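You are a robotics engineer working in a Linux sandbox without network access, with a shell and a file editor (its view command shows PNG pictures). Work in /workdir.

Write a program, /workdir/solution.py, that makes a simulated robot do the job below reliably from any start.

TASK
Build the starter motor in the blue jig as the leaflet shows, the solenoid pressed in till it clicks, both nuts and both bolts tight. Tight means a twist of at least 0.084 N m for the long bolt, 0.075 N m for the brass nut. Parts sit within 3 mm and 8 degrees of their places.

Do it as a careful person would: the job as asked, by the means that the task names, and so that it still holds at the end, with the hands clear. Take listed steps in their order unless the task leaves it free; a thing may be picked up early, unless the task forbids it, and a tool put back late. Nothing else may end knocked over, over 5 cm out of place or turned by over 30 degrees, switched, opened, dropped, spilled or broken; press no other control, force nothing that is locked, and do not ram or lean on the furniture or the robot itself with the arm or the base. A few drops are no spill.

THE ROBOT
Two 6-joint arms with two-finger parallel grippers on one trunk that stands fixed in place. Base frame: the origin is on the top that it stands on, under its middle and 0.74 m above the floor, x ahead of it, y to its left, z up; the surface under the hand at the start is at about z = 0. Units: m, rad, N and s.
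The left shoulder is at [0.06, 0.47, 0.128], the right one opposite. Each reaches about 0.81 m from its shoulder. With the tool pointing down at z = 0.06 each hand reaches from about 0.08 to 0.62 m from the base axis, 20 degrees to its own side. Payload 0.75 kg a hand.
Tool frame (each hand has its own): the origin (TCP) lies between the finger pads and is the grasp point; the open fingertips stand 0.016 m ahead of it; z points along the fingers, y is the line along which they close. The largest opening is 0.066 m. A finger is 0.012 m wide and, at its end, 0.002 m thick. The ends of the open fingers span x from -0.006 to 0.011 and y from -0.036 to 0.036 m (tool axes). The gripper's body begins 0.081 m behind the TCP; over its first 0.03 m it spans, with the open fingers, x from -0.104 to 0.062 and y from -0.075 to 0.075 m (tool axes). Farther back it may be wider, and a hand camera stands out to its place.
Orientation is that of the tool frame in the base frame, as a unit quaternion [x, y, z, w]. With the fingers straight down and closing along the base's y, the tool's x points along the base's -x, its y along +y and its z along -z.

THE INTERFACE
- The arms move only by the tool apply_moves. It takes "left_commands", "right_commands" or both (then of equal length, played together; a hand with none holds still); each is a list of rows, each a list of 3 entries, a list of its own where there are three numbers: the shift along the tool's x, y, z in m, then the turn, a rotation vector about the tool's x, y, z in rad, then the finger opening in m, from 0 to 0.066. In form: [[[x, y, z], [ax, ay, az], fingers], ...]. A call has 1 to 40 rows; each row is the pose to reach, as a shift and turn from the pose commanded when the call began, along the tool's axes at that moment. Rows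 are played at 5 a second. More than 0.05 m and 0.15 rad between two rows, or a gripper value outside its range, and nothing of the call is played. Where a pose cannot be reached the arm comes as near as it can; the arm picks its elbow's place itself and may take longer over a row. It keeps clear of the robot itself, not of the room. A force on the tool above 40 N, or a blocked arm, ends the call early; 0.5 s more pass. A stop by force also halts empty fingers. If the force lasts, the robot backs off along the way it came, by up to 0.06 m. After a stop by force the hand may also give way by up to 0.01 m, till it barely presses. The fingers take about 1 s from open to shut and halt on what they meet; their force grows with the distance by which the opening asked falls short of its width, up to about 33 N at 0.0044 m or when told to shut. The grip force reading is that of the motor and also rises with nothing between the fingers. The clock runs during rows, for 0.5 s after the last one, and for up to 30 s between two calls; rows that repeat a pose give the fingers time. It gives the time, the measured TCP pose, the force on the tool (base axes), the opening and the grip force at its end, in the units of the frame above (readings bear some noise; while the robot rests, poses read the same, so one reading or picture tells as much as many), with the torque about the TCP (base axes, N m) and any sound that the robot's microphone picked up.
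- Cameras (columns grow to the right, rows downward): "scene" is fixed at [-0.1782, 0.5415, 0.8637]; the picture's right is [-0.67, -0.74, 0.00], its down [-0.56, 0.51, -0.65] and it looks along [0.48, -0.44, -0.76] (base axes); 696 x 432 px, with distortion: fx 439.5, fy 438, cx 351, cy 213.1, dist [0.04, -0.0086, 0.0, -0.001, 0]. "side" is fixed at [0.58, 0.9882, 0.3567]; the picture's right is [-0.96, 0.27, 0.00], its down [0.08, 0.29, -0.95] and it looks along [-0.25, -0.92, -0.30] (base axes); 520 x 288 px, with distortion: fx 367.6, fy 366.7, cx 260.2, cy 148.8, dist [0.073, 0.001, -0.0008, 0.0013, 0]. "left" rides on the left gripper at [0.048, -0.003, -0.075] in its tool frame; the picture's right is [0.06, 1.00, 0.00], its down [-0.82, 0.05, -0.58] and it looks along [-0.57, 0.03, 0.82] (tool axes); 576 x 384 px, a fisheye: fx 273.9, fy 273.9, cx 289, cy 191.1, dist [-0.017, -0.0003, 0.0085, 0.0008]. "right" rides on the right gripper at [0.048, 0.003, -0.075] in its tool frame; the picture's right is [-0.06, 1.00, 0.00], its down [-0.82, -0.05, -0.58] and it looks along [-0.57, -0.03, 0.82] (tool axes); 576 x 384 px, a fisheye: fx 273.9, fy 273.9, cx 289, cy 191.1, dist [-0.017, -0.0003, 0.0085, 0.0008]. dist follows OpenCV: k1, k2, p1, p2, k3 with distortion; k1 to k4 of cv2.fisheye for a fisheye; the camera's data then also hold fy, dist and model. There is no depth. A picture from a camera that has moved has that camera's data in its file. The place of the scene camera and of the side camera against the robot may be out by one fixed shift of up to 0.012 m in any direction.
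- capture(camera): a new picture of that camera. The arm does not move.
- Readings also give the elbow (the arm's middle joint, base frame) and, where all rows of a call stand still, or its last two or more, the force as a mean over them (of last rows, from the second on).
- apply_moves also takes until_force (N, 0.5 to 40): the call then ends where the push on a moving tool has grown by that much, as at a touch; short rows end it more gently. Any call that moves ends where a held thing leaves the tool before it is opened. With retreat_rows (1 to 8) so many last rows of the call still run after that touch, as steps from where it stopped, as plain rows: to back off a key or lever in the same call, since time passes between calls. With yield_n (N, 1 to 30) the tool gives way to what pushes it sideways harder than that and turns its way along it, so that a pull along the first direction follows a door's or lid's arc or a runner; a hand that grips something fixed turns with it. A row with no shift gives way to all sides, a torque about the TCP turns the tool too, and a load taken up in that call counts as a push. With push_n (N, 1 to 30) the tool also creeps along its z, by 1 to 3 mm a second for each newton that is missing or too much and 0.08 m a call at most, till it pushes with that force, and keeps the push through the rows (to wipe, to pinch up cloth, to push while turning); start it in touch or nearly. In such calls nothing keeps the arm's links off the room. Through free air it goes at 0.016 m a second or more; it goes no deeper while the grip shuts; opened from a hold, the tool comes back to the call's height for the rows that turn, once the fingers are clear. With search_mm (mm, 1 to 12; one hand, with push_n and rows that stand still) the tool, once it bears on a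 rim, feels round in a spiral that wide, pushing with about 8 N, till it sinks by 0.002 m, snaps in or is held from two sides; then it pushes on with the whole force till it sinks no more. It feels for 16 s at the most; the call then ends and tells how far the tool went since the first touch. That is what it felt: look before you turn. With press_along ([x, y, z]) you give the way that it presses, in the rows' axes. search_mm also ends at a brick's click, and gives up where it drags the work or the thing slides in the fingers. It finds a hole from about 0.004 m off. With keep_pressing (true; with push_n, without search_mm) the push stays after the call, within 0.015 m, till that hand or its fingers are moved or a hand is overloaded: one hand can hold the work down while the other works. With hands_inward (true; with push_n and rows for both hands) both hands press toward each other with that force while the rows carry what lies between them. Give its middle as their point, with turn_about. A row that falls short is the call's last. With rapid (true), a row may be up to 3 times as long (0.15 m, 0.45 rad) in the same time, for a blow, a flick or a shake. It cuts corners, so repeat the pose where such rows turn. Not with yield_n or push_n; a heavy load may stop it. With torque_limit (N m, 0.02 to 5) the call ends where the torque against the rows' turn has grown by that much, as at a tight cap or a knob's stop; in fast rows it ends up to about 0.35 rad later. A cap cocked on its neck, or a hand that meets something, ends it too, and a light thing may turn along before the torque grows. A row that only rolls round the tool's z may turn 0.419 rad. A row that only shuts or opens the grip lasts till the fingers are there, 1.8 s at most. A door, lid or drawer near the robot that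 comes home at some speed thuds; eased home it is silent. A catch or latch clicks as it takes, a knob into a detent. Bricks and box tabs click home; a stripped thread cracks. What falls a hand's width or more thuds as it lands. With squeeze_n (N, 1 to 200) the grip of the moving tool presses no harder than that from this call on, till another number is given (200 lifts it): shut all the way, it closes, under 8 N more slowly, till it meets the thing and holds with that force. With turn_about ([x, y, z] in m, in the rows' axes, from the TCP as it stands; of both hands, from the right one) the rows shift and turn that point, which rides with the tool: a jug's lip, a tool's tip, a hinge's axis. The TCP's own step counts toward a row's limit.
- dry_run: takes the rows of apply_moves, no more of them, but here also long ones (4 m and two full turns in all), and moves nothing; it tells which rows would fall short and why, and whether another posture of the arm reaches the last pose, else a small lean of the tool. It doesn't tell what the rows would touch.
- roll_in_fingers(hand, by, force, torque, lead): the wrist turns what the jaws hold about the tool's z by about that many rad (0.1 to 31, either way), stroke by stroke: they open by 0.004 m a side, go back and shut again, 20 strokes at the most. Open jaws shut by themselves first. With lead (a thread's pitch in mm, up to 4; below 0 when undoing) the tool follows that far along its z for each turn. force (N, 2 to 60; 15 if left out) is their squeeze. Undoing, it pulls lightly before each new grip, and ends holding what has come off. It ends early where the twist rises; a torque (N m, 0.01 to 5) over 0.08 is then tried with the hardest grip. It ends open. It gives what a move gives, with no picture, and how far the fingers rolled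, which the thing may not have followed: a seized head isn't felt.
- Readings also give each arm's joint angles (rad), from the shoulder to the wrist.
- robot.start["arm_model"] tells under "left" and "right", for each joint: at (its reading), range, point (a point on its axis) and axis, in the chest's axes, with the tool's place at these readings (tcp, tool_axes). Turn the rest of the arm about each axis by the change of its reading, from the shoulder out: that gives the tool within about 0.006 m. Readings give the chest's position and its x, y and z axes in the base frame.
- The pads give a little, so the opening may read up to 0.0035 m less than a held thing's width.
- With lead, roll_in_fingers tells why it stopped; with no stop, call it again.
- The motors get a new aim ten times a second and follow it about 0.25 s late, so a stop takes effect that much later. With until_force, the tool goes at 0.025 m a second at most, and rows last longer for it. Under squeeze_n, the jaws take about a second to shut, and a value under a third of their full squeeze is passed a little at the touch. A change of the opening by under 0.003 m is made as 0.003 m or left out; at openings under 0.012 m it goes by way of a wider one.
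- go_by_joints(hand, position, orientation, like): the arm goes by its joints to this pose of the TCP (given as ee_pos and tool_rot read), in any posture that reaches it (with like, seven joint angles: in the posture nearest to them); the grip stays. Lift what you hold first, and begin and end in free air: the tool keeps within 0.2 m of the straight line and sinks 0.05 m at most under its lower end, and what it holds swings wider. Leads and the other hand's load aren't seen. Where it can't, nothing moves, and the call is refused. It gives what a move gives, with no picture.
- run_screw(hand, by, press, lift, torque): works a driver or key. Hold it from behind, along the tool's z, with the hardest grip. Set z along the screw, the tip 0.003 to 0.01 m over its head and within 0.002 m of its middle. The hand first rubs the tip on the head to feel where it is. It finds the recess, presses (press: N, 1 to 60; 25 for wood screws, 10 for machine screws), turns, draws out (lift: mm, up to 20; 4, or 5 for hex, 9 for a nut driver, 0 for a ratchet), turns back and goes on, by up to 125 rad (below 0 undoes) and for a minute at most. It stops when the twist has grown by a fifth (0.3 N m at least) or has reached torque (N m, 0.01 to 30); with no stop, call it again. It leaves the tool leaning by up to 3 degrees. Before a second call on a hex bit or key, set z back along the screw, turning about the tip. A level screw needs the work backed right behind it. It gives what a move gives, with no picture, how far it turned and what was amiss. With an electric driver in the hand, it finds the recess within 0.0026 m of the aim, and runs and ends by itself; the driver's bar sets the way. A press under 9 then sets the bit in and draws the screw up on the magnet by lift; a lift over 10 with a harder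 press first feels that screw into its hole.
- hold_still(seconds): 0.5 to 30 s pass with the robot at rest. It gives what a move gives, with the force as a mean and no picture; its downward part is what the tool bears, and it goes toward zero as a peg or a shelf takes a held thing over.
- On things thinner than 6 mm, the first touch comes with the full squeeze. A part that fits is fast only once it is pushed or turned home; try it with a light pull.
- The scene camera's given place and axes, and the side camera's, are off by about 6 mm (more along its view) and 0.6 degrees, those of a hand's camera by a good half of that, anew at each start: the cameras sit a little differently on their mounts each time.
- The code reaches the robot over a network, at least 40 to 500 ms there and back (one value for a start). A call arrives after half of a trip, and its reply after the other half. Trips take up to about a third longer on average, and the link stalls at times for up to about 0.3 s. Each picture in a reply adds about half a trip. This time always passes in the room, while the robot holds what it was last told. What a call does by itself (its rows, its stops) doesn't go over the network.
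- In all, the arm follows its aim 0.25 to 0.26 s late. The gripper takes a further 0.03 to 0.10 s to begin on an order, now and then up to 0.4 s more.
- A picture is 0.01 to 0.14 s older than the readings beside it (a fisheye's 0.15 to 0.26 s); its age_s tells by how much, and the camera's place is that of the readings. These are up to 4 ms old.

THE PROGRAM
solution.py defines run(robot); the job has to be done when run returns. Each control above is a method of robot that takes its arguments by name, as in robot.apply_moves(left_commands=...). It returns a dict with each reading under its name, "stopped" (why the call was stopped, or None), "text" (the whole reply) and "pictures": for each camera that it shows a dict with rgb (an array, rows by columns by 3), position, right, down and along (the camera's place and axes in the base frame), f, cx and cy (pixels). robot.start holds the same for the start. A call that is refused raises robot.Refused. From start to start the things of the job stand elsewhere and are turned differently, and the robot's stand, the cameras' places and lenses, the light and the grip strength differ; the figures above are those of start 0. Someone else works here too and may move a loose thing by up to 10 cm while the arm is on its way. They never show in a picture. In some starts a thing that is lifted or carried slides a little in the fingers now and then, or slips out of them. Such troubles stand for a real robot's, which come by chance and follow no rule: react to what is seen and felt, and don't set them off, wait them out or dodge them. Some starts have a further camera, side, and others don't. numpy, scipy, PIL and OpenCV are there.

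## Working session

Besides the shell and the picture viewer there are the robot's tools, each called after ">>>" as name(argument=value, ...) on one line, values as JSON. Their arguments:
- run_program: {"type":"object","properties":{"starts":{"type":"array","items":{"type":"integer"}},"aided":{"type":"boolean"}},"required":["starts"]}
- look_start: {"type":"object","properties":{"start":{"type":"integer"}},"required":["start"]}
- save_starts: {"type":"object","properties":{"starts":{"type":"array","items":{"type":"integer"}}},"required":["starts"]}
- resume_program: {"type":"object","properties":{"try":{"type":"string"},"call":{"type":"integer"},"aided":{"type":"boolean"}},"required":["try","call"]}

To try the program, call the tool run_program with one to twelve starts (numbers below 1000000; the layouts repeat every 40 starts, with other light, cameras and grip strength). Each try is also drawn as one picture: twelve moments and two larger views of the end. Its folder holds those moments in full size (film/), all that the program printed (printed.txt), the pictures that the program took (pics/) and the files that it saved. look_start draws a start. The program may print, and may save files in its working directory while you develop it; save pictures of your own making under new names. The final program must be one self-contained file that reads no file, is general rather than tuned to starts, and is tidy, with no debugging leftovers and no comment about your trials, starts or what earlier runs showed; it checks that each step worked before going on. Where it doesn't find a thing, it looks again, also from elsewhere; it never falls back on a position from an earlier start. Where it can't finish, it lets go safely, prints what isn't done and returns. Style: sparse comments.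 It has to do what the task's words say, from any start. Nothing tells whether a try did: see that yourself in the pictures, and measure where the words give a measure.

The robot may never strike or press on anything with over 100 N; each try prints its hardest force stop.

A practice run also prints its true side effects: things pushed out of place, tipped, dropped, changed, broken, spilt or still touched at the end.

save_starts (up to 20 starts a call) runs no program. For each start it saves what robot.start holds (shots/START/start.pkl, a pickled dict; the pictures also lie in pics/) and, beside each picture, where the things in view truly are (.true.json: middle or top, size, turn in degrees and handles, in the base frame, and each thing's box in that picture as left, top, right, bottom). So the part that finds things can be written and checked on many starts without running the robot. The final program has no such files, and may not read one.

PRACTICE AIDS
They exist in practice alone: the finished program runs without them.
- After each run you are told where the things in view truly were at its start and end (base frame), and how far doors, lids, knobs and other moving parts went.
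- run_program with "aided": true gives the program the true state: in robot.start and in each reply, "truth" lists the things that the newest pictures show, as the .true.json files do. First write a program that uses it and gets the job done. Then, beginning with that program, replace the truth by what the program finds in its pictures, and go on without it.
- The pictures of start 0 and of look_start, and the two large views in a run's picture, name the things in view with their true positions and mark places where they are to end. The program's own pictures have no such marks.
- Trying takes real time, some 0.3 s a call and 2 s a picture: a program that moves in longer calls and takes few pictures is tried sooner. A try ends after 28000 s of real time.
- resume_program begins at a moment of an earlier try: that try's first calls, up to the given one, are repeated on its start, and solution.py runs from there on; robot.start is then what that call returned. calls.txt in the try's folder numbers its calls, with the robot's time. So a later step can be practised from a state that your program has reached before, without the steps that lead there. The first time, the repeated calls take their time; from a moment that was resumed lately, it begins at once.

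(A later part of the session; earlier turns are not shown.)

```bash
cd /workdir; cat src/e_arm.py src/f_room.py
```

```text
# ---------------------------------------------------------------- arms

ELBOW, FOREARM, HAND = np.array([0.0596, 0, 0.3]), 0.3, 0.1997
JOINT_AXES = (2, 1, 1, 2, 1, 2)
JOINT_LOW = np.array([-2.9, -1.5, 0.45, -2.3, 0.25, -2.98])
JOINT_HIGH = np.array([2.9, 1.18, 2.9, 2.3, 2.14, 2.98])
STIFFNESS = np.array([43, 200, 210, 10, 37, 10.0])
PLAY = np.array([1.8, 9, 5.8, 2, 3.6, 1.5]) * MM
DOWN = np.diag([-1.0, 1, -1, 1])
OPEN = 0.066


class Trouble(Exception):
    """A step didn't go as planned."""


def spin(axis, angles):
    T = np.tile(np.eye(4), np.shape(angles) + (1, 1))
    a, b = (axis + 1) % 3, (axis + 2) % 3
    T[..., a, a] = T[..., b, b] = np.cos(angles)
    T[..., b, a] = np.sin(angles)
    T[..., a, b] = -T[..., b, a]
    return T


def links(base, q):
    """The frame after each joint; the last is the tool's."""
    frames, T = [], base
    for j, axis in enumerate(JOINT_AXES):
        T = T @ pose({2: ELBOW, 3: FOREARM * EZ, 5: HAND * EZ}.get(j, 0)) @ spin(axis, q[..., j])
        frames.append(T)
    return frames


def joints_for(T):
    """Joint angles for tool poses in the shoulder's frame; a pose out of reach gives a straight elbow."""
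    x, y, z = np.moveaxis(T[..., :3, 3] - HAND * T[..., :3, 2], -1, 0)
    upper, bend, span = norm(ELBOW), np.arctan2(ELBOW[0], ELBOW[2]), np.sqrt(x * x + y * y + z * z)
    a = np.arccos(np.clip((upper ** 2 + span ** 2 - FOREARM ** 2) / (2 * upper * span), -1, 1))
    b = np.arccos(np.clip((span ** 2 - upper ** 2 - FOREARM ** 2) / (2 * upper * FOREARM), -1, 1))
    waist, shoulder, elbow = np.arctan2(y, x), np.arctan2(np.hypot(x, y), z) - a - bend, b + bend
    M = spin(1, -shoulder - elbow) @ spin(2, -waist) @ T
    return np.stack([waist, shoulder, elbow, np.arctan2(M[..., 1, 2], M[..., 0, 2]),
                     np.arccos(np.clip(M[..., 2, 2], -1, 1)), np.arctan2(M[..., 2, 1], -M[..., 2, 0])], -1)


def slack(q):
    """How far joint angles are from their nearest limit."""
    return np.minimum(q - JOINT_LOW, JOINT_HIGH - q).min(-1)


def jacobian(frames):
    """Twist of the tool, in its own frame, per turn of each joint."""
    back = inv(frames[-1])
    return np.array([adjoint(back @ T)[:, 3 + axis] for T, axis in zip(frames, JOINT_AXES)]).T


def steps_between(poses):
    moves = np.linalg.norm(np.diff(poses[:, :3, 3], axis=0), axis=1)
    cosines = (np.einsum('nij,nij->n', poses[1:, :3, :3], poses[:-1, :3, :3]) - 1) / 2
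    return moves, np.arccos(np.clip(cosines, -1, 1))


class Arm:
    """One arm. Poses are true ones: the readings, corrected by what the cameras have shown."""

    def __init__(self, robot, name):
        self.robot, self.name, self.side = robot, name, 1 if name == 'left' else -1
        self.shoulder = pose(np.add(robot.start['chest position'], (0.06, 0.47 * self.side, 0)))
        self.base = self.fitted = self.shoulder
        self.zero, self.tip, self.sightings = np.zeros(6), np.eye(4), []
        self.read(robot.start)
        self.aim, self.aimed, self.opening = self.reading, self.q, OPEN
        self.mount = inv(self.reading) @ Picture(robot.start['pictures'][name]).given
        self.sag, self.play, self.doubt = np.array([0, -9, -7, 0, -3, 0]) * MM, PLAY.copy(), 3.0
        self.adrift, self.held, self.grip, self.load, self.sounds = True, None, None, 0.0, []

    def read(self, reply):
        def get(key):
            return np.array(reply[f'{self.name}_{key}'], float)

        self.reading = pose(get('ee_pos'), Rotation.from_quat(get('tool_rot')).as_matrix())
        q = get('joint angles')[[0, 1, 3, 4, 5, 6]] * np.where(np.array(JOINT_AXES) == 2, -self.side, 1)
        frames = links(self.shoulder, q)
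        self.q = q + np.linalg.pinv(jacobian(frames)[:3], 0.05) @ (inv(frames[-1]) @ self.reading)[:3, 3]
        self.gap, self.force, self.torque = float(get('finger_gap')), get('wrist_force'), get('torque')
        self.squeeze = float(get('grip_force'))

    def frames(self, q):
        frames = links(self.base, q + self.zero)
        return frames[:-1] + [frames[-1] @ self.tip]

    @property
    def tool(self):
        return self.frames(self.q)[-1]

    def solve(self, T):
        return joints_for(inv(self.base) @ T @ inv(self.tip)) - self.zero

    def learn(self, q, tool, spread):
        """Refits the joints' zeros and both ends of the arm to every true tool pose seen so far."""
        weight = np.linalg.inv(spread + np.diag([0.0007] * 3 + [0.003] * 3) ** 2)
        self.sightings = [s for s in self.sightings if np.abs(s[0] - q).max() > 0.15] + [(q, tool, weight)]
        self.base = self.fitted
        prior = np.repeat([0.012, 0.035, 0.006, 0.003, 0.003, 0.003], 3) ** -2.0
        for _ in range(2):
            away = np.r_[self.zero, untwist(inv(self.shoulder) @ self.base), untwist(self.tip)]
            H, b = np.diag(prior), -prior * away
            for q, tool, weight in self.sightings:
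                frames = self.frames(q)
                A = np.c_[jacobian(frames), adjoint(inv(frames[-1]) @ self.base), np.eye(6)]
                miss = untwist(inv(frames[-1]) @ tool)
                weight = weight / max(1, miss @ weight @ miss / 30) ** 0.5
                H, b = H + A.T @ weight @ A, b + A.T @ weight @ miss
            x = np.linalg.solve(H, b)
            self.zero, self.base, self.tip = self.zero + x[:6], self.base @ twist(x[6:12]), self.tip @ twist(x[12:])
        self.fitted = self.base

    def correct(self, tool, share=1.0):
        """Takes this as the tool's true pose, for moves nearby."""
        now = self.tool
        self.base = now @ twist(share * untwist(inv(now) @ tool)) @ inv(now) @ self.base

    def line(self, T, step=0.012):
        """Joint angles along the straight line from the tool to T."""
        start = self.tool
        move = untwist(inv(start) @ T)
        n = int(max(norm(move[:3]) / step, norm(move[3:]) / (step * 8))) + 1
        path = self.solve(np.array([start @ twist(move * (i + 1) / n) for i in range(n)]))
        if slack(path).min() < -0.06 or np.abs(np.diff(np.r_[[self.q], path], axis=0)).max() > 0.6:
            raise Trouble(f"the {self.name} arm can't reach along that line")
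        return path

    def give(self, q, force):
        """How far the joints' aims must lead for the tool to exert this force."""
        frames = self.frames(q)
        return jacobian(frames)[:3].T @ (force @ frames[-1][:3, :3]) / STIFFNESS

    def _paced(self, path, speed, ease):
        """One set of joint angles per row, at this speed, slowing toward the end."""
        path = np.r_[[self.q], path]
        fine = np.concatenate([np.linspace(a, b, int(np.abs(b - a).max() / 0.02) + 1, endpoint=False)
                               for a, b in zip(path, path[1:])] + [path[-1:]])
        moves, turns = steps_between(links(self.shoulder, fine)[-1])
        rows = np.r_[0, np.cumsum(np.max([moves / (0.2 * speed), turns / min(0.135, 3 * speed),
                                          np.abs(np.diff(fine, axis=0)).max(1) / 0.2], 0) + 1e-9)]
        marks = np.linspace(0, rows[-1], int(rows[-1]) + 2)
        if ease and rows[-1] > 0.5:
            marks = np.r_[marks[:-1], marks[-1] - marks[1] * np.array([0.45, 0.12, 0])]
        return np.array([np.interp(marks, rows, column) for column in fine.T]).T

    def follow(self, path, speed=0.2, opening=None, push=None, free=True, ease=True, rest=0, **limits):
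        """Plays a joint path, leading each joint by its friction, and by a push (N) if one is given."""
        points = self._paced(np.array(path), speed, ease)
        ways, way = [], np.zeros(6)
        for i, step in enumerate(np.diff(points, axis=0)):
            ahead = points[min(i + 6, len(points) - 1)] - points[i]
            way = np.where((np.abs(ahead) > 0.0004) & (ahead * step > 0), np.sign(step), way)
            ways.append(way)
        borne = np.linspace(self.give(points[0], self.load * EZ), self.give(points[-1], self.load * EZ), len(ways))
        idle = np.clip((self.aimed - self.q - self.sag - borne[0]) / self.play, -0.6, 0.6)
        ways = np.array(ways)
        aims = points[1:] + self.sag + borne + self.play * np.where(ways == 0, idle, ways)
        if push is not None:
            aims = np.r_[aims, aims[-1] + np.linspace(0, self.give(points[-1], push), int(norm(push) / 4) + 2)[1:]]
        self.opening = self.opening if opening is None else min(opening, OPEN)
        whole = self._send(np.r_[aims, np.tile(aims[-1], (rest, 1))], **limits)
        self.doubt += 0.03 + min(1.0, 2 * np.abs(points[-1] - points[0]).max() ** 2)
        if whole and free and push is None:
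            way = way * (np.abs(points[-1] - points[max(0, len(points) - 7)]) > 0.0004)
            surprise = np.clip(self.aimed - self.q - self.sag - borne[-1] - self.play * way, -0.03, 0.03) * (way != 0)
            gain = self.doubt / (self.doubt + 1)
            self.sag, self.doubt = self.sag + gain * surprise, gain
            far = np.abs(points[-1] - points[0]) > 0.008
            self.play = np.clip(self.play + 0.06 * (1 - gain) * surprise * way * far, 0.6 * PLAY, 1.5 * PLAY)
        return whole

    def _send(self, aims, **limits):
        aims = np.r_[[self.aimed], aims]
        moves, turns = steps_between(links(self.shoulder, aims)[-1])
        parts = np.maximum(moves / 0.046, turns / 0.14).astype(int) + 1
        aims = np.concatenate([np.linspace(a, b, n + 1)[1:] for a, b, n in zip(aims, aims[1:], parts)])
        for batch in np.array_split(aims, -(-len(aims) // 40)):
            poses = links(self.shoulder, batch)[-1]
            rows = [[xi[:3].tolist(), xi[3:].tolist(), self.opening] for xi in map(untwist, inv(self.aim) @ poses)]
            reply = self.call('apply_moves', **{f'{self.name}_commands': rows}, **limits)
            self.aim, self.aimed = poses[-1], batch[-1]
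            if reply['stopped'] or 'short' in reply['text']:
                self.lose_aim()
                return False
        return True

    def call(self, control, **arguments):
        reply = getattr(self.robot, control)(**arguments)
        self.read(reply)
        self.sounds.append(reply['text'])
        return reply

    def lose_aim(self):
        self.aim, self.aimed, self.adrift = self.reading, self.q, True

    def find_aim(self):
        """In free air, makes the robot's commanded pose a known one again."""
        if self.adrift:
            aim = links(self.shoulder, self.aimed)[-1]
            self.call('go_by_joints', hand=self.name, position=aim[:3, 3].tolist(),
                      orientation=Rotation.from_matrix(aim[:3, :3]).as_quat().tolist(),
                      like=np.insert(self.aimed * np.where(np.array(JOINT_AXES) == 2, -self.side, 1), 2, 0).tolist())
            self.aim, self.adrift = aim, False

    def go(self, T, speed=0.1, within=None, **options):
        """Moves the tool straight to T, with up to three corrections to come within that distance."""
        whole = self.follow(self.line(T), speed, **options)
        for _ in range(3 if within and whole else 0):
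            miss = untwist(inv(self.tool) @ T)
            if norm(miss[:3]) + 0.03 * norm(miss[3:]) > within:
                whole = self.follow(self.line(T), 0.03)
        return whole

    def press(self, force, rows=12):
        """Bears straight down with this force until the hand is next moved; tells whether something clicked."""
        still = {f'{self.name}_commands': [[[0, 0, 0], [0, 0, 0], self.opening]] * rows}
        reply = self.call('apply_moves', **still, push_n=force, press_along=(-self.aim[2, :3]).tolist(), keep_pressing=True)
        return 'snap' in reply['text'] or 'click' in reply['text']

    def roll(self, to, step=0.4, **limits):
        """Turns the last joint alone to this angle; tells whether it got there."""
        angle = to - self.aimed[5]
        rows = [[[0, 0, 0], [0, 0, a], self.opening] for a in np.linspace(0, angle, int(abs(angle) / step) + 2)[1:].tolist()]
        if self.call('apply_moves', **{f'{self.name}_commands': rows}, **limits)['stopped']:
            self.lose_aim()
            return False
        self.aim, self.aimed = self.aim @ rz(angle), np.r_[self.aimed[:5], to]
        return True

    def relax(self, opening, **limits):
        """Moves the fingers while the joints' aims go to where friction holds the arm best."""
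        self.opening = min(opening, OPEN)
        self._send((self.q + self.sag)[None], **limits)

    def back_off(self, T):
        """Leaves for T after a call that has shifted the commanded pose by itself."""
        self.go(T, 0.06, free=False)
        self.lose_aim()

    def set_fingers(self, opening, **limits):
        self.opening = min(opening, OPEN)
        self._send(self.aimed[None], **limits)

    def picture(self):
        return Picture(self.robot.capture(camera=self.name)['pictures'][self.name])


# ---------------------------------------------------------------- the room and routes through it

WALL = 0.735
POSTS = np.array([(0, 0, 0.03, 0.065), *[(-0.17 * z, 0, z, 0.045) for z in np.arange(0.09, 0.7, 0.05)],
                  *[(0.06, y, z, r) for y in (-0.47, 0.47) for z, r in ((-0.13, 0.19), (0.05, 0.085), (0.11, 0.08))]])
HAND_BALLS = np.array([(0, 0, -0.01, 0.04), (0, 0.03, -0.05, 0.04), (0, -0.03, -0.05, 0.04), (0, 0.05, -0.095, 0.04),
                       (0, -0.05, -0.095, 0.04), (0.04, 0, -0.085, 0.035), (-0.065, 0, -0.125, 0.06),
                       (0, 0, -0.14, 0.05), (0, 0, -0.2, 0.055)])
UPPER_ARM = np.array([(0, 0, 0.19), (0, 0, 0.25), (0, 0, 0.3)])
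LOWER_ARM = np.array([(0, 0, z) for z in np.linspace(0, 0.3, 7)])
LINK_RADIUS = 0.06
PAD, PAD_HALF, TIP = 0.0014, 0.007, 0.0178


class Thing:
    def __init__(self, name, T):
        self.name, self.shape, self.T = name, shape_of(name), T
        self.seated = self.covered = False

    @property
    def middle(self):
        return apply(self.T, self.shape.middle)


def thinned(points, size):
    return points[np.unique(np.floor(points / size), axis=0, return_index=True)[1]]


@functools.cache
def finger_points():
    shape = shape_of('fingerp')
    points = np.r_[shape.points, shape.skin]
    tip = points[:, 2] > -0.008
    pad = [(x, y, z) for x in np.linspace(PAD - PAD_HALF, PAD + PAD_HALF, 5) for y in (0, 0.003) for z in TIP - np.arange(3) * 0.0035]
    return np.r_[pad, thinned(points[tip], 0.0035), thinned(points[~tip], 0.009)]


def hand_points(gap):
    """Points on the hand in the tool's axes, each with the room that it needs."""
    finger, palm = finger_points() + gap / 2 * EY, shape_of('palm').skin
    return np.r_[finger, finger * [1, -1, 1], palm], np.r_[np.zeros(2 * len(finger)), np.full(len(palm), 0.006)]


def link_points(frames):
    return np.concatenate([apply(frames[1], UPPER_ARM), apply(frames[2], LOWER_ARM)], -2)


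class Room:
    """Both arms and all that is known to stand around them."""

    def __init__(self, robot):
        self.robot, self.things = robot, []
        self.arms = [Arm(robot, name) for name in ('left', 'right')]
        self.floor = 0.155
        self.rng = np.random.default_rng(0)

    def other(self, arm):
        return self.arms[arm is self.arms[0]]

    def named(self, name):
        return [t for t in self.things if t.name == name]

    def balls(self, arm, q, grip=None, thing=None):
        """The arm at q, with what it holds, as rows of x, y, z and radius."""
        frames = arm.frames(q)
        joints = link_points(frames)
        balls = [np.c_[joints, np.full(len(joints), LINK_RADIUS)],
                 np.c_[apply(frames[-1], HAND_BALLS[:, :3]), HAND_BALLS[:, 3]]]
        if arm.held:
            balls.append([[*apply(frames[-1] @ arm.grip, arm.held.shape.middle), arm.held.shape.radius]])
        return np.concatenate(balls)

    def clearance(self, arm, q, gap, most=0.02, skip=(), balls=None, load=True):
        """The free room around the arm in each of the postures q, up to most."""
        frames = arm.frames(np.atleast_2d(q))
        points, radii = hand_points(gap)
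        if arm.held and load:
            skin = apply(arm.grip, thinned(arm.held.shape.skin, 0.008))
            points, radii = np.r_[points, skin], np.r_[radii, np.zeros(len(skin))]
        points = np.concatenate([apply(frames[-1], points), link_points(frames)], 1).astype('f4')
        radii = np.r_[radii, np.full(points.shape[1] - len(radii), LINK_RADIUS)].astype('f4')
        free = np.minimum(np.minimum(points[..., 2] - self.floor, WALL - points[..., 0]) - radii, most).min(1)
        other = self.other(arm)
        balls = np.r_[POSTS, self.balls(other, other.q) if balls is None else balls]
        coarse = np.concatenate([apply(frames[-1], HAND_BALLS[:, :3]), link_points(frames)], 1)
        sizes = np.r_[HAND_BALLS[:, 3], np.full(coarse.shape[1] - len(HAND_BALLS), LINK_RADIUS)]
        near = np.linalg.norm(coarse[:, :, None] - balls[:, :3], axis=-1) - sizes[:, None] - balls[:, 3]
        for ball in np.flatnonzero(near.min((0, 1)) < most + 0.1):
            k = np.flatnonzero(near[..., ball].min(1) < most + 0.1)
            away = np.linalg.norm(points[k] - balls[ball, :3].astype('f4'), axis=-1) - radii - balls[ball, 3]
            free[k] = np.minimum(free[k], away.min(1))
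        low, high = points.min(1) - LINK_RADIUS - most, points.max(1) + LINK_RADIUS + most
        for thing in self.things:
            shape, middle = thing.shape, thing.middle
            k = np.flatnonzero(((middle + shape.radius > low) & (middle - shape.radius < high)).all(1) & (free > -0.004))
            if thing is arm.held or thing in skip or thing.covered or not len(k):
                continue
            local = apply(inv(thing.T).astype('f4'), points[k])
            rough = np.maximum(shape.low.astype('f4') - local, local - shape.high.astype('f4')).max(-1) - radii
            i, j = np.nonzero(rough < free[k, None])
            if len(i):
                np.minimum.at(free, k[i], shape.distance(local[i, j], most + radii[j].max()) - radii[j])
        return free

    def route(self, arm, goal, level, margin=0.02):
        """A joint path to the goal that keeps clear of everything; if level, the tool keeps its slant."""
        gap, ends = max(arm.gap, arm.opening) if not arm.held else arm.gap, np.array([arm.q, goal])
        tight = self.clearance(arm, ends, gap, margin)
        tools = arm.frames(ends)[-1]

        def levelled(q):
            if not level:
                return q
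            T = arm.frames(q)[-1]
            up = T[:, :3, :3] @ tools[1, 2, :3]
            T[:, :3, :3] = Rotation.from_rotvec(unit(np.cross(up, EZ)) * np.arccos(np.clip(up[:, 2:], -1, 1))).as_matrix() @ T[:, :3, :3]
            return np.clip(arm.solve(T), JOINT_LOW + 0.02, JOINT_HIGH - 0.02)

        def passes(q):
            T = arm.frames(q)[-1]
            away = np.linalg.norm(T[:, None, :3, 3] - tools[:, :3, 3], axis=-1)
            need = np.minimum((np.minimum(0.7 * tight, tight - 0.002) + 0.2 * away).min(1), margin - 1e-4)
            return (self.clearance(arm, q, gap, margin) >= need) & ((T[:, 2, :3] @ tools[1, 2, :3] > 0.99) | (not level))

        def leg(a, b):
            """The postures from a to b, or None if that way isn't free."""
            q = levelled(np.linspace(a, b, int(np.abs((b - a) * [1, 1, 1, 0.5, 0.5, 0.3]).max() / 0.03) + 2))
            smooth = np.abs(np.diff(np.r_[[a], q, [b]], axis=0)).max() < 0.4
            return q if smooth and (len(q) < 8 or passes(q[2::4]).all()) and passes(q).all() else None

        nodes, known = ends, {(0, 1): leg(*ends)}
        if known[0, 1] is not None:
            return np.r_[known[0, 1], [goal]]
        for spread in (0.3, 0.6, 1.0, 1.0):
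            share = np.clip(self.rng.uniform(-0.3, 1.3, (60, 1)), 0, 1)
            fresh = ends[0] + share * (ends[1] - ends[0]) + self.rng.normal(0, spread, (60, 6)) * [0.3, 0.3, 0.4, 0.3, 0.4, 0.3]
            fresh[:, 1] -= spread * self.rng.uniform(0, 0.7, 60)
            exits = [arm.solve(shift(z=up) @ T @ shift(z=-back)) for T in tools
                     for up, back in ((0, 0.06 * spread), (0.1 * spread, 0.1 * spread), (0.15 * spread, 0))]
            fresh = levelled(np.clip(np.r_[fresh, exits], JOINT_LOW + 0.05, JOINT_HIGH - 0.05))
            nodes = np.r_[nodes, fresh[passes(fresh)]]
            cost = np.linalg.norm((nodes[:, None] - nodes) * [1, 1, 1, 0.5, 0.5, 0.3], axis=-1) ** 1.1 + 0.05
            for _ in range(60):
                for (i, j), way in known.items():
                    cost[i, j] = cost[j, i] = 0 if way is None else cost[i, j]
                before = dijkstra(cost, indices=0, return_predecessors=True)[1]
                if before[1] < 0:
                    break
                path = [1]
                while path[0]:
                    path.insert(0, before[path[0]])
                for pair in zip(path, path[1:]):
                    if pair not in known:
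                        known[pair] = leg(*nodes[list(pair)])
                    if known[pair] is None:
                        break
                else:
                    return np.concatenate([known[pair] for pair in zip(path, path[1:])] + [[goal]])
        if level:
            return self.route(arm, goal, False, margin)
        raise Trouble(f'no free way for the {arm.name} arm')

    def travel(self, arm, goal, speed=0.22):
        if np.abs(goal - arm.q).max() > 0.01:
            arm.find_aim()
            level = bool(arm.held) and arm.tool[2, :3] @ arm.frames(goal)[-1][2, :3] > 0.985
            path = self.route(arm, goal, level)
            for piece in np.array_split(path, 2 if arm.held and len(path) > 12 else 1):
                if not arm.follow(piece, speed) and np.abs(piece[-1] - arm.q).max() > 0.08:
                    raise Trouble(f'the {arm.name} arm was stopped on its way')

    def park(self, arm):
        self.travel(arm, np.array([-0.2 * arm.side, -0.45, 1.9, 0, 1.3, 0]))

    def make_way(self, arm, postures):
        """Parks the other arm if it stands near any of these postures."""
        other = self.other(arm)
        theirs, mine = self.balls(other, other.q), np.concatenate([self.balls(arm, q) for q in postures])
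        if (np.linalg.norm(mine[:, None, :3] - theirs[:, :3], axis=-1) - mine[:, 3:] - theirs[:, 3]).min() < 0.03:
            self.park(other)
```

```bash
cd /workdir; cat src/g_look.py src/h_plan.py
```

```text
# ---------------------------------------------------------------- looking with the hands' cameras

def fingers_at(chain, gap):
    return [(shape_of(name), [*chain, shift(y=side * gap / 2)]) for name, side in (('fingerp', 1), ('fingerm', -1))]


class View:
    """A picture from a hand's camera, with the true pose of that hand still to be fitted."""

    def __init__(self, arm, place=0.0025, angle=0.01):
        self.arm, self.picture = arm, arm.picture()
        self.q, self.gap = arm.q, arm.gap
        self.tool = Guess(arm.tool, place, angle, (0, 0, -0.03))
        self.camera = [self.tool, arm.mount]
        for shape, chain in fingers_at([inv(arm.mount)], self.gap):
            for solid in shape.solids:
                rim = apply(Sight.product(chain), np.concatenate([edge[0] for edge in solid.edges(4)]) * MM)
                rim = rim[unit(rim)[:, 2] > 0.15]
                if len(rim) > 2:
                    hull = cv2.convexHull(self.picture.pixels(rim).astype(np.int32))
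                    cv2.fillConvexPoly(self.picture.blocked, hull, 1)
                    cv2.polylines(self.picture.blocked, [hull], True, 1, 7)


def screens_before(eye, solid, solids):
    """The solids, each a shape with a chain, that may hide a part of this one."""
    def cone(shape, chain):
        ray = apply(Sight.product(chain), shape.middle) - eye
        return unit(ray), np.arcsin(min(1, shape.radius / norm(ray))), norm(ray)

    way, width, far = cone(*solid)
    found = []
    for other in solids:
        ray, spread, away = cone(*other)
        if other is not solid and way @ ray > np.cos(width + spread) and away - other[0].radius < far + solid[0].radius:
            found.append((away, other))
    return [other for _, other in sorted(found, key=lambda entry: entry[0])]


def sights_of(room, views, things, chains=None):
    """Sights of these things in these views; chains gives the poses of those being fitted."""
    chains, sights = chains or {}, []
    tools = {arm: arm.tool for arm in room.arms} | {view.arm: view.tool for view in views}
    chains = {arm.held: [tools[arm], arm.grip] for arm in room.arms if arm.held} | chains
    solids = {t: (t.shape, chains.get(t, [t.T])) for t in room.things if not t.covered and t.name != 'leaflet'}
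    for view in views:
        eye, other = Sight.product(view.camera), room.other(view.arm)
        hand = [*fingers_at([tools[other]], other.gap), (shape_of('palm'), [tools[other]])]
        for thing in things:
            shape, chain = solids[thing]
            middle = apply(inv(eye) @ Sight.product(chain), shape.middle)
            if norm(middle) < 0.42 and unit(middle)[2] > 0.4 - shape.radius / norm(middle):
                screens = screens_before(eye[:3, 3], solids[thing], [*solids.values(), *hand])
                sights.append(Sight(view.picture, view.camera, shape, chain, screens, min(1, 0.2 / norm(middle)) ** 2))
                sights[-1].thing, sights[-1].view = thing, view
    return sights


def agreement(sights, thing=None, view=None):
    """The share of the expected edges that the pictures show."""
    chosen = [s for s in sights if thing in (None, s.thing) and view in (None, s.view) and len(s.k) >= 8]
    return sum(s.match() * len(s.k) for s in chosen) / max(1, sum(len(s.k) for s in chosen))


def viewpoints(arm, target, distances, rises, above=0.25):
    """Postures whose camera shows the target above the picture's middle, with the ways they look."""
    grid = np.meshgrid(np.arange(24) * np.pi / 12, np.array(rises) * DEG, distances, [0, np.pi])
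    azimuth, rise, distance, roll = (a.ravel() for a in grid)
    frames = spin(2, azimuth) @ spin(1, np.pi / 2 + rise)
    frames[:, :3, 3] = target - distance[:, None] * frames[:, :3, 2]
    q = arm.solve(frames @ spin(2, roll - np.pi / 2) @ rx(-above) @ inv(arm.mount))
    keep = slack(q) > 0.08
    return q[keep], frames[keep]


def calibrate_mount(arm, room):
    """Fits the camera's place on the hand to the fingers that it sees."""
    mount, sights = Guess(arm.mount, 0.002, 0.005), []
    for opening in (OPEN, 0.02):
        arm.set_fingers(opening)
        picture = arm.picture()
        picture.blocked[300:] = 1
        sights += [Sight(picture, [mount], *finger) for finger in fingers_at([], arm.gap)]
    hunt(sights, mount)
    fit(sights, [mount], (2.5, 1.5, 1, 0.7))
    arm.mount = mount.T
    arm.set_fingers(OPEN)


def blue_spot(picture, camera):
    """The middle of the largest patch of the jig's blue on the bench, and its area."""
    x, y = np.meshgrid(np.arange(0.1, 0.52, 0.004), np.arange(-0.35, 0.35, 0.004))
    points = np.stack([x, y, np.full(x.shape, 0.03)], -1)
    pixels = picture.pixels(apply(inv(camera), points))
    r, g, b = np.moveaxis(cv2.remap(picture.rgb, pixels.astype('f4'), None, cv2.INTER_LINEAR) + 4.0, -1, 0)
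    blue = ndimage.binary_opening(picture.shows(pixels) & (b > 1.45 * r) & (b > 1.25 * g), iterations=2)
    patches, count = ndimage.label(ndimage.binary_closing(blue, iterations=4))
    if not count:
        return None, 0
    patch = patches == np.bincount(patches[patches > 0]).argmax()
    return points[patch].mean(0), patch.sum() * 0.004 ** 2


def find_jig(room):
    """Finds the jig in the scene camera or, failing that, from the hands."""
    for arm in (None, *room.arms, None):
        if arm:
            q, _ = viewpoints(arm, np.array([0.3, 0, 0]), [0.38], [60, 75])
            room.travel(arm, q[np.abs(q - arm.q).max(1).argmin()])
        picture = arm.picture() if arm else Picture(room.robot.capture(camera='scene')['pictures']['scene'])
        place, area = blue_spot(picture, picture.given)
        if area > 0.008:
            jig = Guess(shift(*place[:2]) @ rz(-np.pi / 2), (0.015, 0.015, 0.005), (0.005, 0.005, 0.08))
            sights = [Sight(picture, [picture.given], shape_of('jig'), [jig])]
            hunt(sights, jig)
            fit(sights, [jig])
            if sights[0].match() > 0.25:
                return Thing('jig', shift(*jig.T[:2, 3]) @ rz(heading(jig.T[:3, 0])))
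        if arm:
            room.park(arm)
    raise Trouble("the jig wasn't found")


def calibrate_arm(room, arm, jig):
    """Learns the arm's errors from views of the jig in postures as unlike as can be."""
    q, _ = viewpoints(arm, jig.middle, [0.24, 0.3], [45, 60, 75, 88])
    q = q[(room.clearance(arm, q, OPEN, 0.04) > 0.03) & (slack(q) > 0.15)]
    tried, count = [], 0
    while count < 4:
        if len(tried) == 10 or not len(q):
            raise Trouble(f"the {arm.name} camera doesn't make out the jig")
        novelty = np.linalg.norm((q[:, None] - tried) * [1, 2, 2, 1, 1, 0.4], axis=-1).min(1) if tried else -np.abs(q - arm.q).max(1)
        tried.append(q[novelty.argmax()])
        room.travel(arm, tried[-1])
        view = View(arm, *((0.008, 0.05) if count == 0 else (0.006, 0.03)))
        sights = sights_of(room, [view], [jig])
        hunt(sights, view.tool, 8000)
        fit(sights, [view.tool], (6, 4, 2.5, 1.5, 1, 0.7))
        if agreement(sights) > 0.35:
            arm.learn(view.q, view.tool.T, view.tool.spread)
            count += 1


# ---------------------------------------------------------------- choosing grasps

BACK, HOVER = 0.055, 0.018
AZIMUTHS = np.arange(0, 360, 15)
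TILTS = (0, 10, 20, 30, 40, 50, 60, 75, 90)


class Pinch:
    """A band of a part (mm) for the fingers to close on, along its y turned by one of these angles."""

    def __init__(self, low, high, width, at=(0, 0), angles=AZIMUTHS, tilt=90, cost=0.0):
        self.low, self.high, self.width, self.at = low * MM, high * MM, width * MM, np.array(at) * MM
        self.angles, self.tilt, self.cost = angles, tilt, cost

    def tool(self, tilt, flip):
        along = np.clip((self.high - self.low) / 2, 0.003, 0.008)
        height = self.low + along * np.cos(tilt) + PAD_HALF * abs(np.sin(tilt))
        return shift(*self.at, height) @ rz(flip) @ ry(tilt) @ DOWN @ shift(-PAD, 0, along - TIP)


class Part:
    def __init__(self, weight, pinches, keyed=False, stands=True):
        self.weight, self.keyed, self.stands = weight, keyed, stands
        kinds = [(pinch, tilt, flip) for pinch in pinches for flip in ((0, np.pi) if pinch.at.any() else (0,))
                 for tilt in sorted({*TILTS, *np.negative(TILTS)}) if abs(tilt) <= pinch.tilt]
        self.pinches = [kind[0] for kind in kinds]
        self.tools = spin(2, AZIMUTHS * DEG)[:, None] @ [pinch.tool(tilt * DEG, flip) for pinch, tilt, flip in kinds]
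        self.widths = np.tile([pinch.width for pinch in self.pinches], (len(AZIMUTHS), 1))
        self.merit = np.array([np.where(np.isin(AZIMUTHS, pinch.angles), -pinch.cost - abs(tilt) / 50, -np.inf)
                               for pinch, tilt, _ in kinds]).T


SIXTHS = range(0, 360, 60)
PARTS = {
    'nose': Part(3, [Pinch(55, 66.6, 18.3, (0, 39.6), [270], 30), Pinch(55, 66.6, 6.1, (0, 33.5), [45, 60, 75, 90, 105, 120, 135], 30, 0.3)], keyed=True),
    'pinion': Part(2, [Pinch(63, 76, 25.8), Pinch(42, 56, 39.2, cost=0.5)]),
    'ring': Part(0.5, [Pinch(14, 25, 60, tilt=40)]),
    'carrier': Part(1, [Pinch(66.7, 76, 32.1, (-7.6, 0), [90, 210, 330], 50), Pinch(56, 65, 43.8, cost=0.5)], stands=False),
    'planet': Part(0.2, [Pinch(4, 12, 18, tilt=40)]),
    'bearing': Part(0.3, [Pinch(3, 10.5, 21, tilt=40)]),
    'armature': Part(4, [Pinch(91, 107, 27.8), Pinch(52, 70, 44.4, cost=0.5)], stands=False),
    'barrel': Part(5.7, [Pinch(73, 90, 2.5, (0, 31.3), tilt=40)]),
    'plunger': Part(1.3, [Pinch(29, 44, 21.8)]),
    'solenoid': Part(6, [Pinch(47, 63, 53), Pinch(33, 49, 53, cost=0.1)], keyed=True),
    'brushes': Part(0.5, [Pinch(3, 11.6, 55.6, angles=[45, 135, 225, 315], tilt=50)], keyed=True),
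    'cover': Part(0.7, [Pinch(27, 37.5, 20.2, tilt=50)], keyed=True),
    'nut': Part(0.1, [Pinch(3, 9, 12.8, angles=SIXTHS, tilt=40)]),
    'bolt': Part(0.2, [Pinch(127.5, 134, 10.4, angles=SIXTHS, tilt=50)], stands=False),
}


PICKING = ((0, 0.02, 0), (0, 0.012, 0.2), (0, 0.007, 0.6), (0.003, 0.012, 1.0), (0.005, 0.012, 1.5))
LIFT = 0.03
REGRASP = 1.5
ANCHORS = [(0.19, 0), *[(x, side * y) for x, y in ((0.2, 0.16), (0.36, 0.2), (0.32, 0.34), (0.46, 0.1), (0.48, 0.33))
                        for side in (1, -1)]]


class Seat:
    """Where a part goes: its pose, the heights at which to line it up, and how far it may slide home alone."""

    def __init__(self, T, gates, drop=0.0, slop=0.0025):
        self.T, self.gates, self.slop = T, gates, slop
        self.ways = [(height, 0.006, height / 0.012) for height in np.arange(0, drop + 1e-6, 0.003)]


def reachable(arm, tools, rise):
    """How easily the arm reaches these tool poses and those behind and above them: 0 at best, -inf if not at all."""
    q = arm.solve(np.array([tools, tools @ shift(z=-BACK), shift(z=rise) @ tools]))
    reach = slack(q).min(0)
    return np.where((reach > 0.03) & (np.abs(q - q[0]).max((0, -1)) < 0.9), np.minimum(reach / 0.25 - 1, 0), -np.inf)


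def rate(room, arm, tools, widths, rise, ways, skip=(), wanted=True):
    """Rates tool poses, each with the best of the (height, spare opening, cost) ways that leave the hand room."""
    score = np.where(wanted, reachable(arm, tools, rise), -np.inf)
    roomy, chosen = np.full(score.shape, -np.inf), np.zeros((*score.shape, 2))
    for height, spare, cost in ways:
        for width in np.unique(widths):
            k = np.isfinite(score) & (widths == width) & (roomy < -cost)
            if k.any():
                free = np.full(k.sum(), 0.004)
                for back in (0, 0.015, 0.035, BACK):
                    live = free > 0
                    if live.any():
                        q = arm.solve(shift(z=height) @ tools[k][live] @ shift(z=-back))
                        free[live] = np.minimum(free[live], room.clearance(
                            arm, q, min(width + spare, OPEN), 0.004, skip, np.zeros((0, 4)), load=False))
                merit = np.where(free > 0.0003, free / 0.004 - 1 - cost, -np.inf)
                chosen[k] = np.where((merit > roomy[k])[:, None], (height, spare), chosen[k])
                roomy[k] = np.maximum(roomy[k], merit)
    return score + roomy, chosen


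def swing(thing, T, tools):
    """The cost of the part's weight turning it about the fingers' closing line."""
    lever = apply(T, thing.shape.centre) - (tools @ (PAD, 0, 0.01, 1))[..., :3]
    return (PARTS[thing.name].weight * (np.cross(lever, EZ) * tools[..., :3, 1]).sum(-1) / 0.06) ** 2


def roll_of(q):
    return q[..., 5] - q[..., 0]


def free_spots(room, thing, radius):
    """Places on the bench with room for the part, from one side to the other."""
    grid = np.stack(np.meshgrid(np.arange(0.14, 0.6, 0.01), np.arange(-0.45, 0.46, 0.01)), -1).reshape(-1, 2)
    taken = np.concatenate([apply(t.T, t.shape.skin[:400])[:, :2] for t in room.things if t is not thing])
    free = np.minimum(cKDTree(taken).query(grid)[0],
                      (np.linalg.norm(grid[:, None] - POSTS[:, :2], axis=-1) - POSTS[:, 3]).min(1)) - radius
    merit = np.where(free > 0.015, np.minimum(free, 0.07), -1) - 0.35 * np.linalg.norm(grid - np.array(ANCHORS)[:, None], axis=-1)
    return thinned(grid[merit.argmax(1)], 0.05)


class Plan:
    """The ways to bring a part to its seat: at once, or by setting it down to take it anew."""

    def __init__(self, room, thing, seat):
        self.room, self.thing, self.seat, self.part = room, thing, seat, PARTS[thing.name]
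        for arm in room.arms:
            arm.base = arm.fitted
        self.seats = np.array([rate(room, arm, seat.T @ self.part.tools, self.part.widths, seat.gates[0] + HOVER, seat.ways,
                                    [thing], np.isfinite(self.part.merit) | (not self.part.keyed))[0] for arm in room.arms])
        self.seat_rolls = np.array([roll_of(arm.solve(seat.T @ self.part.tools)) for arm in room.arms])
        self.rests = None

    def grasps(self, T, wanted=True):
        """Rates every grasp of both arms for the part at this pose."""
        part, was = self.part, self.thing.T
        self.thing.T, held = T, [arm.held for arm in self.room.arms]
        for arm in self.room.arms:
            arm.held = None
        scores, ways = zip(*(rate(self.room, arm, T @ part.tools, part.widths, LIFT, PICKING,
                                  wanted=np.isfinite(part.merit) & wanted) for arm in self.room.arms))
        for arm, thing in zip(self.room.arms, held):
            arm.held = thing
        self.thing.T = was
        return np.array(scores) - swing(self.thing, T, T @ part.tools), np.array(ways)

    def straight_in(self, T):
        """Rates every grasp for the way from this pose to the seat."""
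        rolls = np.array([roll_of(arm.solve(T @ self.part.tools)) for arm in self.room.arms])
        if self.part.keyed:
            return self.part.merit + self.seats - 0.04 * (rolls - self.seat_rolls) ** 2
        return self.part.merit + (self.seats[:, None] - 0.04 * (rolls[:, :, None] - self.seat_rolls[:, None]) ** 2).max(2)

    def lay_out(self):
        """Lists poses in which to set the part down, and rates grasps there by reach alone."""
        thing, part, shape = self.thing, self.part, self.thing.shape
        attitudes = [shape.resting(EZ)] * part.stands
        for up in (thing.T[2, :3], unit(thing.T[2, :3] * [1, 1, 0] + 1e-3 * EX)):
            rest = shape.resting(up)
            if 1 < lean_of(rest) < 2.4 and len(attitudes) == part.stands:
                attitudes.append(rest)
        self.rests, tables = [], []
        for rest in attitudes:
            tools = rest @ part.tools
            lowest = np.array([[(hand_points(width + 0.012)[0] @ T[2, :3]).min() + T[2, 3] for T, width in zip(*row)]
                               for row in zip(tools, part.widths)])
            k = np.isfinite(part.merit) & (lowest > -0.003)
            radius = np.linalg.norm(apply(rest, shape.skin)[:, :2], axis=1).max()
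            for spot in free_spots(self.room, thing, radius):
                for yaw in np.arange(12) * np.pi / 6:
                    T, table = shift(*spot) @ rz(yaw), np.full((2, *k.shape), -np.inf, 'f4')
                    table[:, k] = [reachable(arm, T @ tools[k], LIFT) - swing(thing, rest, tools[k]) for arm in self.room.arms]
                    self.rests.append(T @ rest)
                    tables.append(table)
        self.rests, self.tables = np.array(self.rests), np.array(tables)
        self.checked = np.zeros(len(tables), bool)
        self.last_leg = np.array([(table + self.straight_in(T)).max() for T, table in zip(self.rests, tables)])

    def best_rest(self, arrival):
        """The best pose to set the part down in, given the rating of the way to each; with its rating."""
        if self.rests is None:
            self.lay_out()
        for _ in range(12):
            onward = (self.tables + self.last_leg[:, None, None, None]).max(0) + self.part.merit - REGRASP
            score = arrival() + np.maximum(self.last_leg, (self.tables + onward).max((1, 2, 3))) - REGRASP
            n = score.argmax()
            if self.checked[n] or not np.isfinite(score[n]):
                return n, score[n]
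            self.tables[n], self.checked[n] = self.grasps(self.rests[n], np.isfinite(self.tables[n]).any(0))[0], True
            self.last_leg[n] = (self.tables[n] + self.straight_in(self.rests[n])).max()
        score = np.where(self.checked, score, -np.inf)
        return score.argmax(), score.max()

    def pick(self):
        """The arm, the grasp, its (height, spare opening), and whether it leads straight to the seat."""
        picks, ways = self.grasps(self.thing.T)
        score, direct = picks + self.straight_in(self.thing.T), True
        if score.max() < -REGRASP - 1 and np.isfinite(picks).any():
            n, worth = self.best_rest(lambda: (self.tables + picks + self.part.merit).max((1, 2, 3)))
            if worth > score.max():
                score, direct = picks + self.part.merit + self.tables[n], False
        if not np.isfinite(score.max()):
            raise Trouble(f'no grasp was found for the {self.thing.name}')
        side, *k = np.unravel_index(score.argmax(), score.shape)
        log('plan', self.room.arms[side].name, k, direct, score.max(), self.part.merit[tuple(k)], ways[side][tuple(k)] / MM)
        return self.room.arms[side], tuple(k), ways[side][tuple(k)], direct

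    def reach_with(self, arm, goals, rise, ways):
        """Rates these poses of the held part for the grip that the arm has on it."""
        tools = goals @ inv(arm.grip)
        score, chosen = rate(self.room, arm, tools, np.full(len(goals), arm.width), rise, ways)
        return score - 0.04 * (roll_of(arm.solve(tools)) - roll_of(arm.q)) ** 2, chosen

    def goal_at_seat(self, arm):
        """The pose in the seat and its (height, spare opening) for the present grip, if there is one."""
        goals = self.seat.T @ spin(2, np.zeros(1) if self.part.keyed else np.arange(48) * np.pi / 24)
        score, ways = self.reach_with(arm, goals, self.seat.gates[0] + HOVER / 2, self.seat.ways)
        log('insert', score.max(), ways[score.argmax()] / MM)
        return (goals[score.argmax()], ways[score.argmax()]) if np.isfinite(score.max()) else None

    def goal_on_bench(self, arm):
        if self.rests is None:
            self.lay_out()
        arrival, ways = self.reach_with(arm, self.rests, LIFT, [(0, 0.012, 0), (0, 0.006, 0.3), (0.004, 0.006, 1.5)])
        n, worth = self.best_rest(lambda: arrival)
        n = n if np.isfinite(worth) else arrival.argmax()
        log('rest', worth, tw(self.rests[n]), self.last_leg[n], self.checked.sum())
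        if not np.isfinite(arrival[n]):
            raise Trouble(f'no place was found to set the {self.thing.name} down')
        return self.rests[n], ways[n]
```

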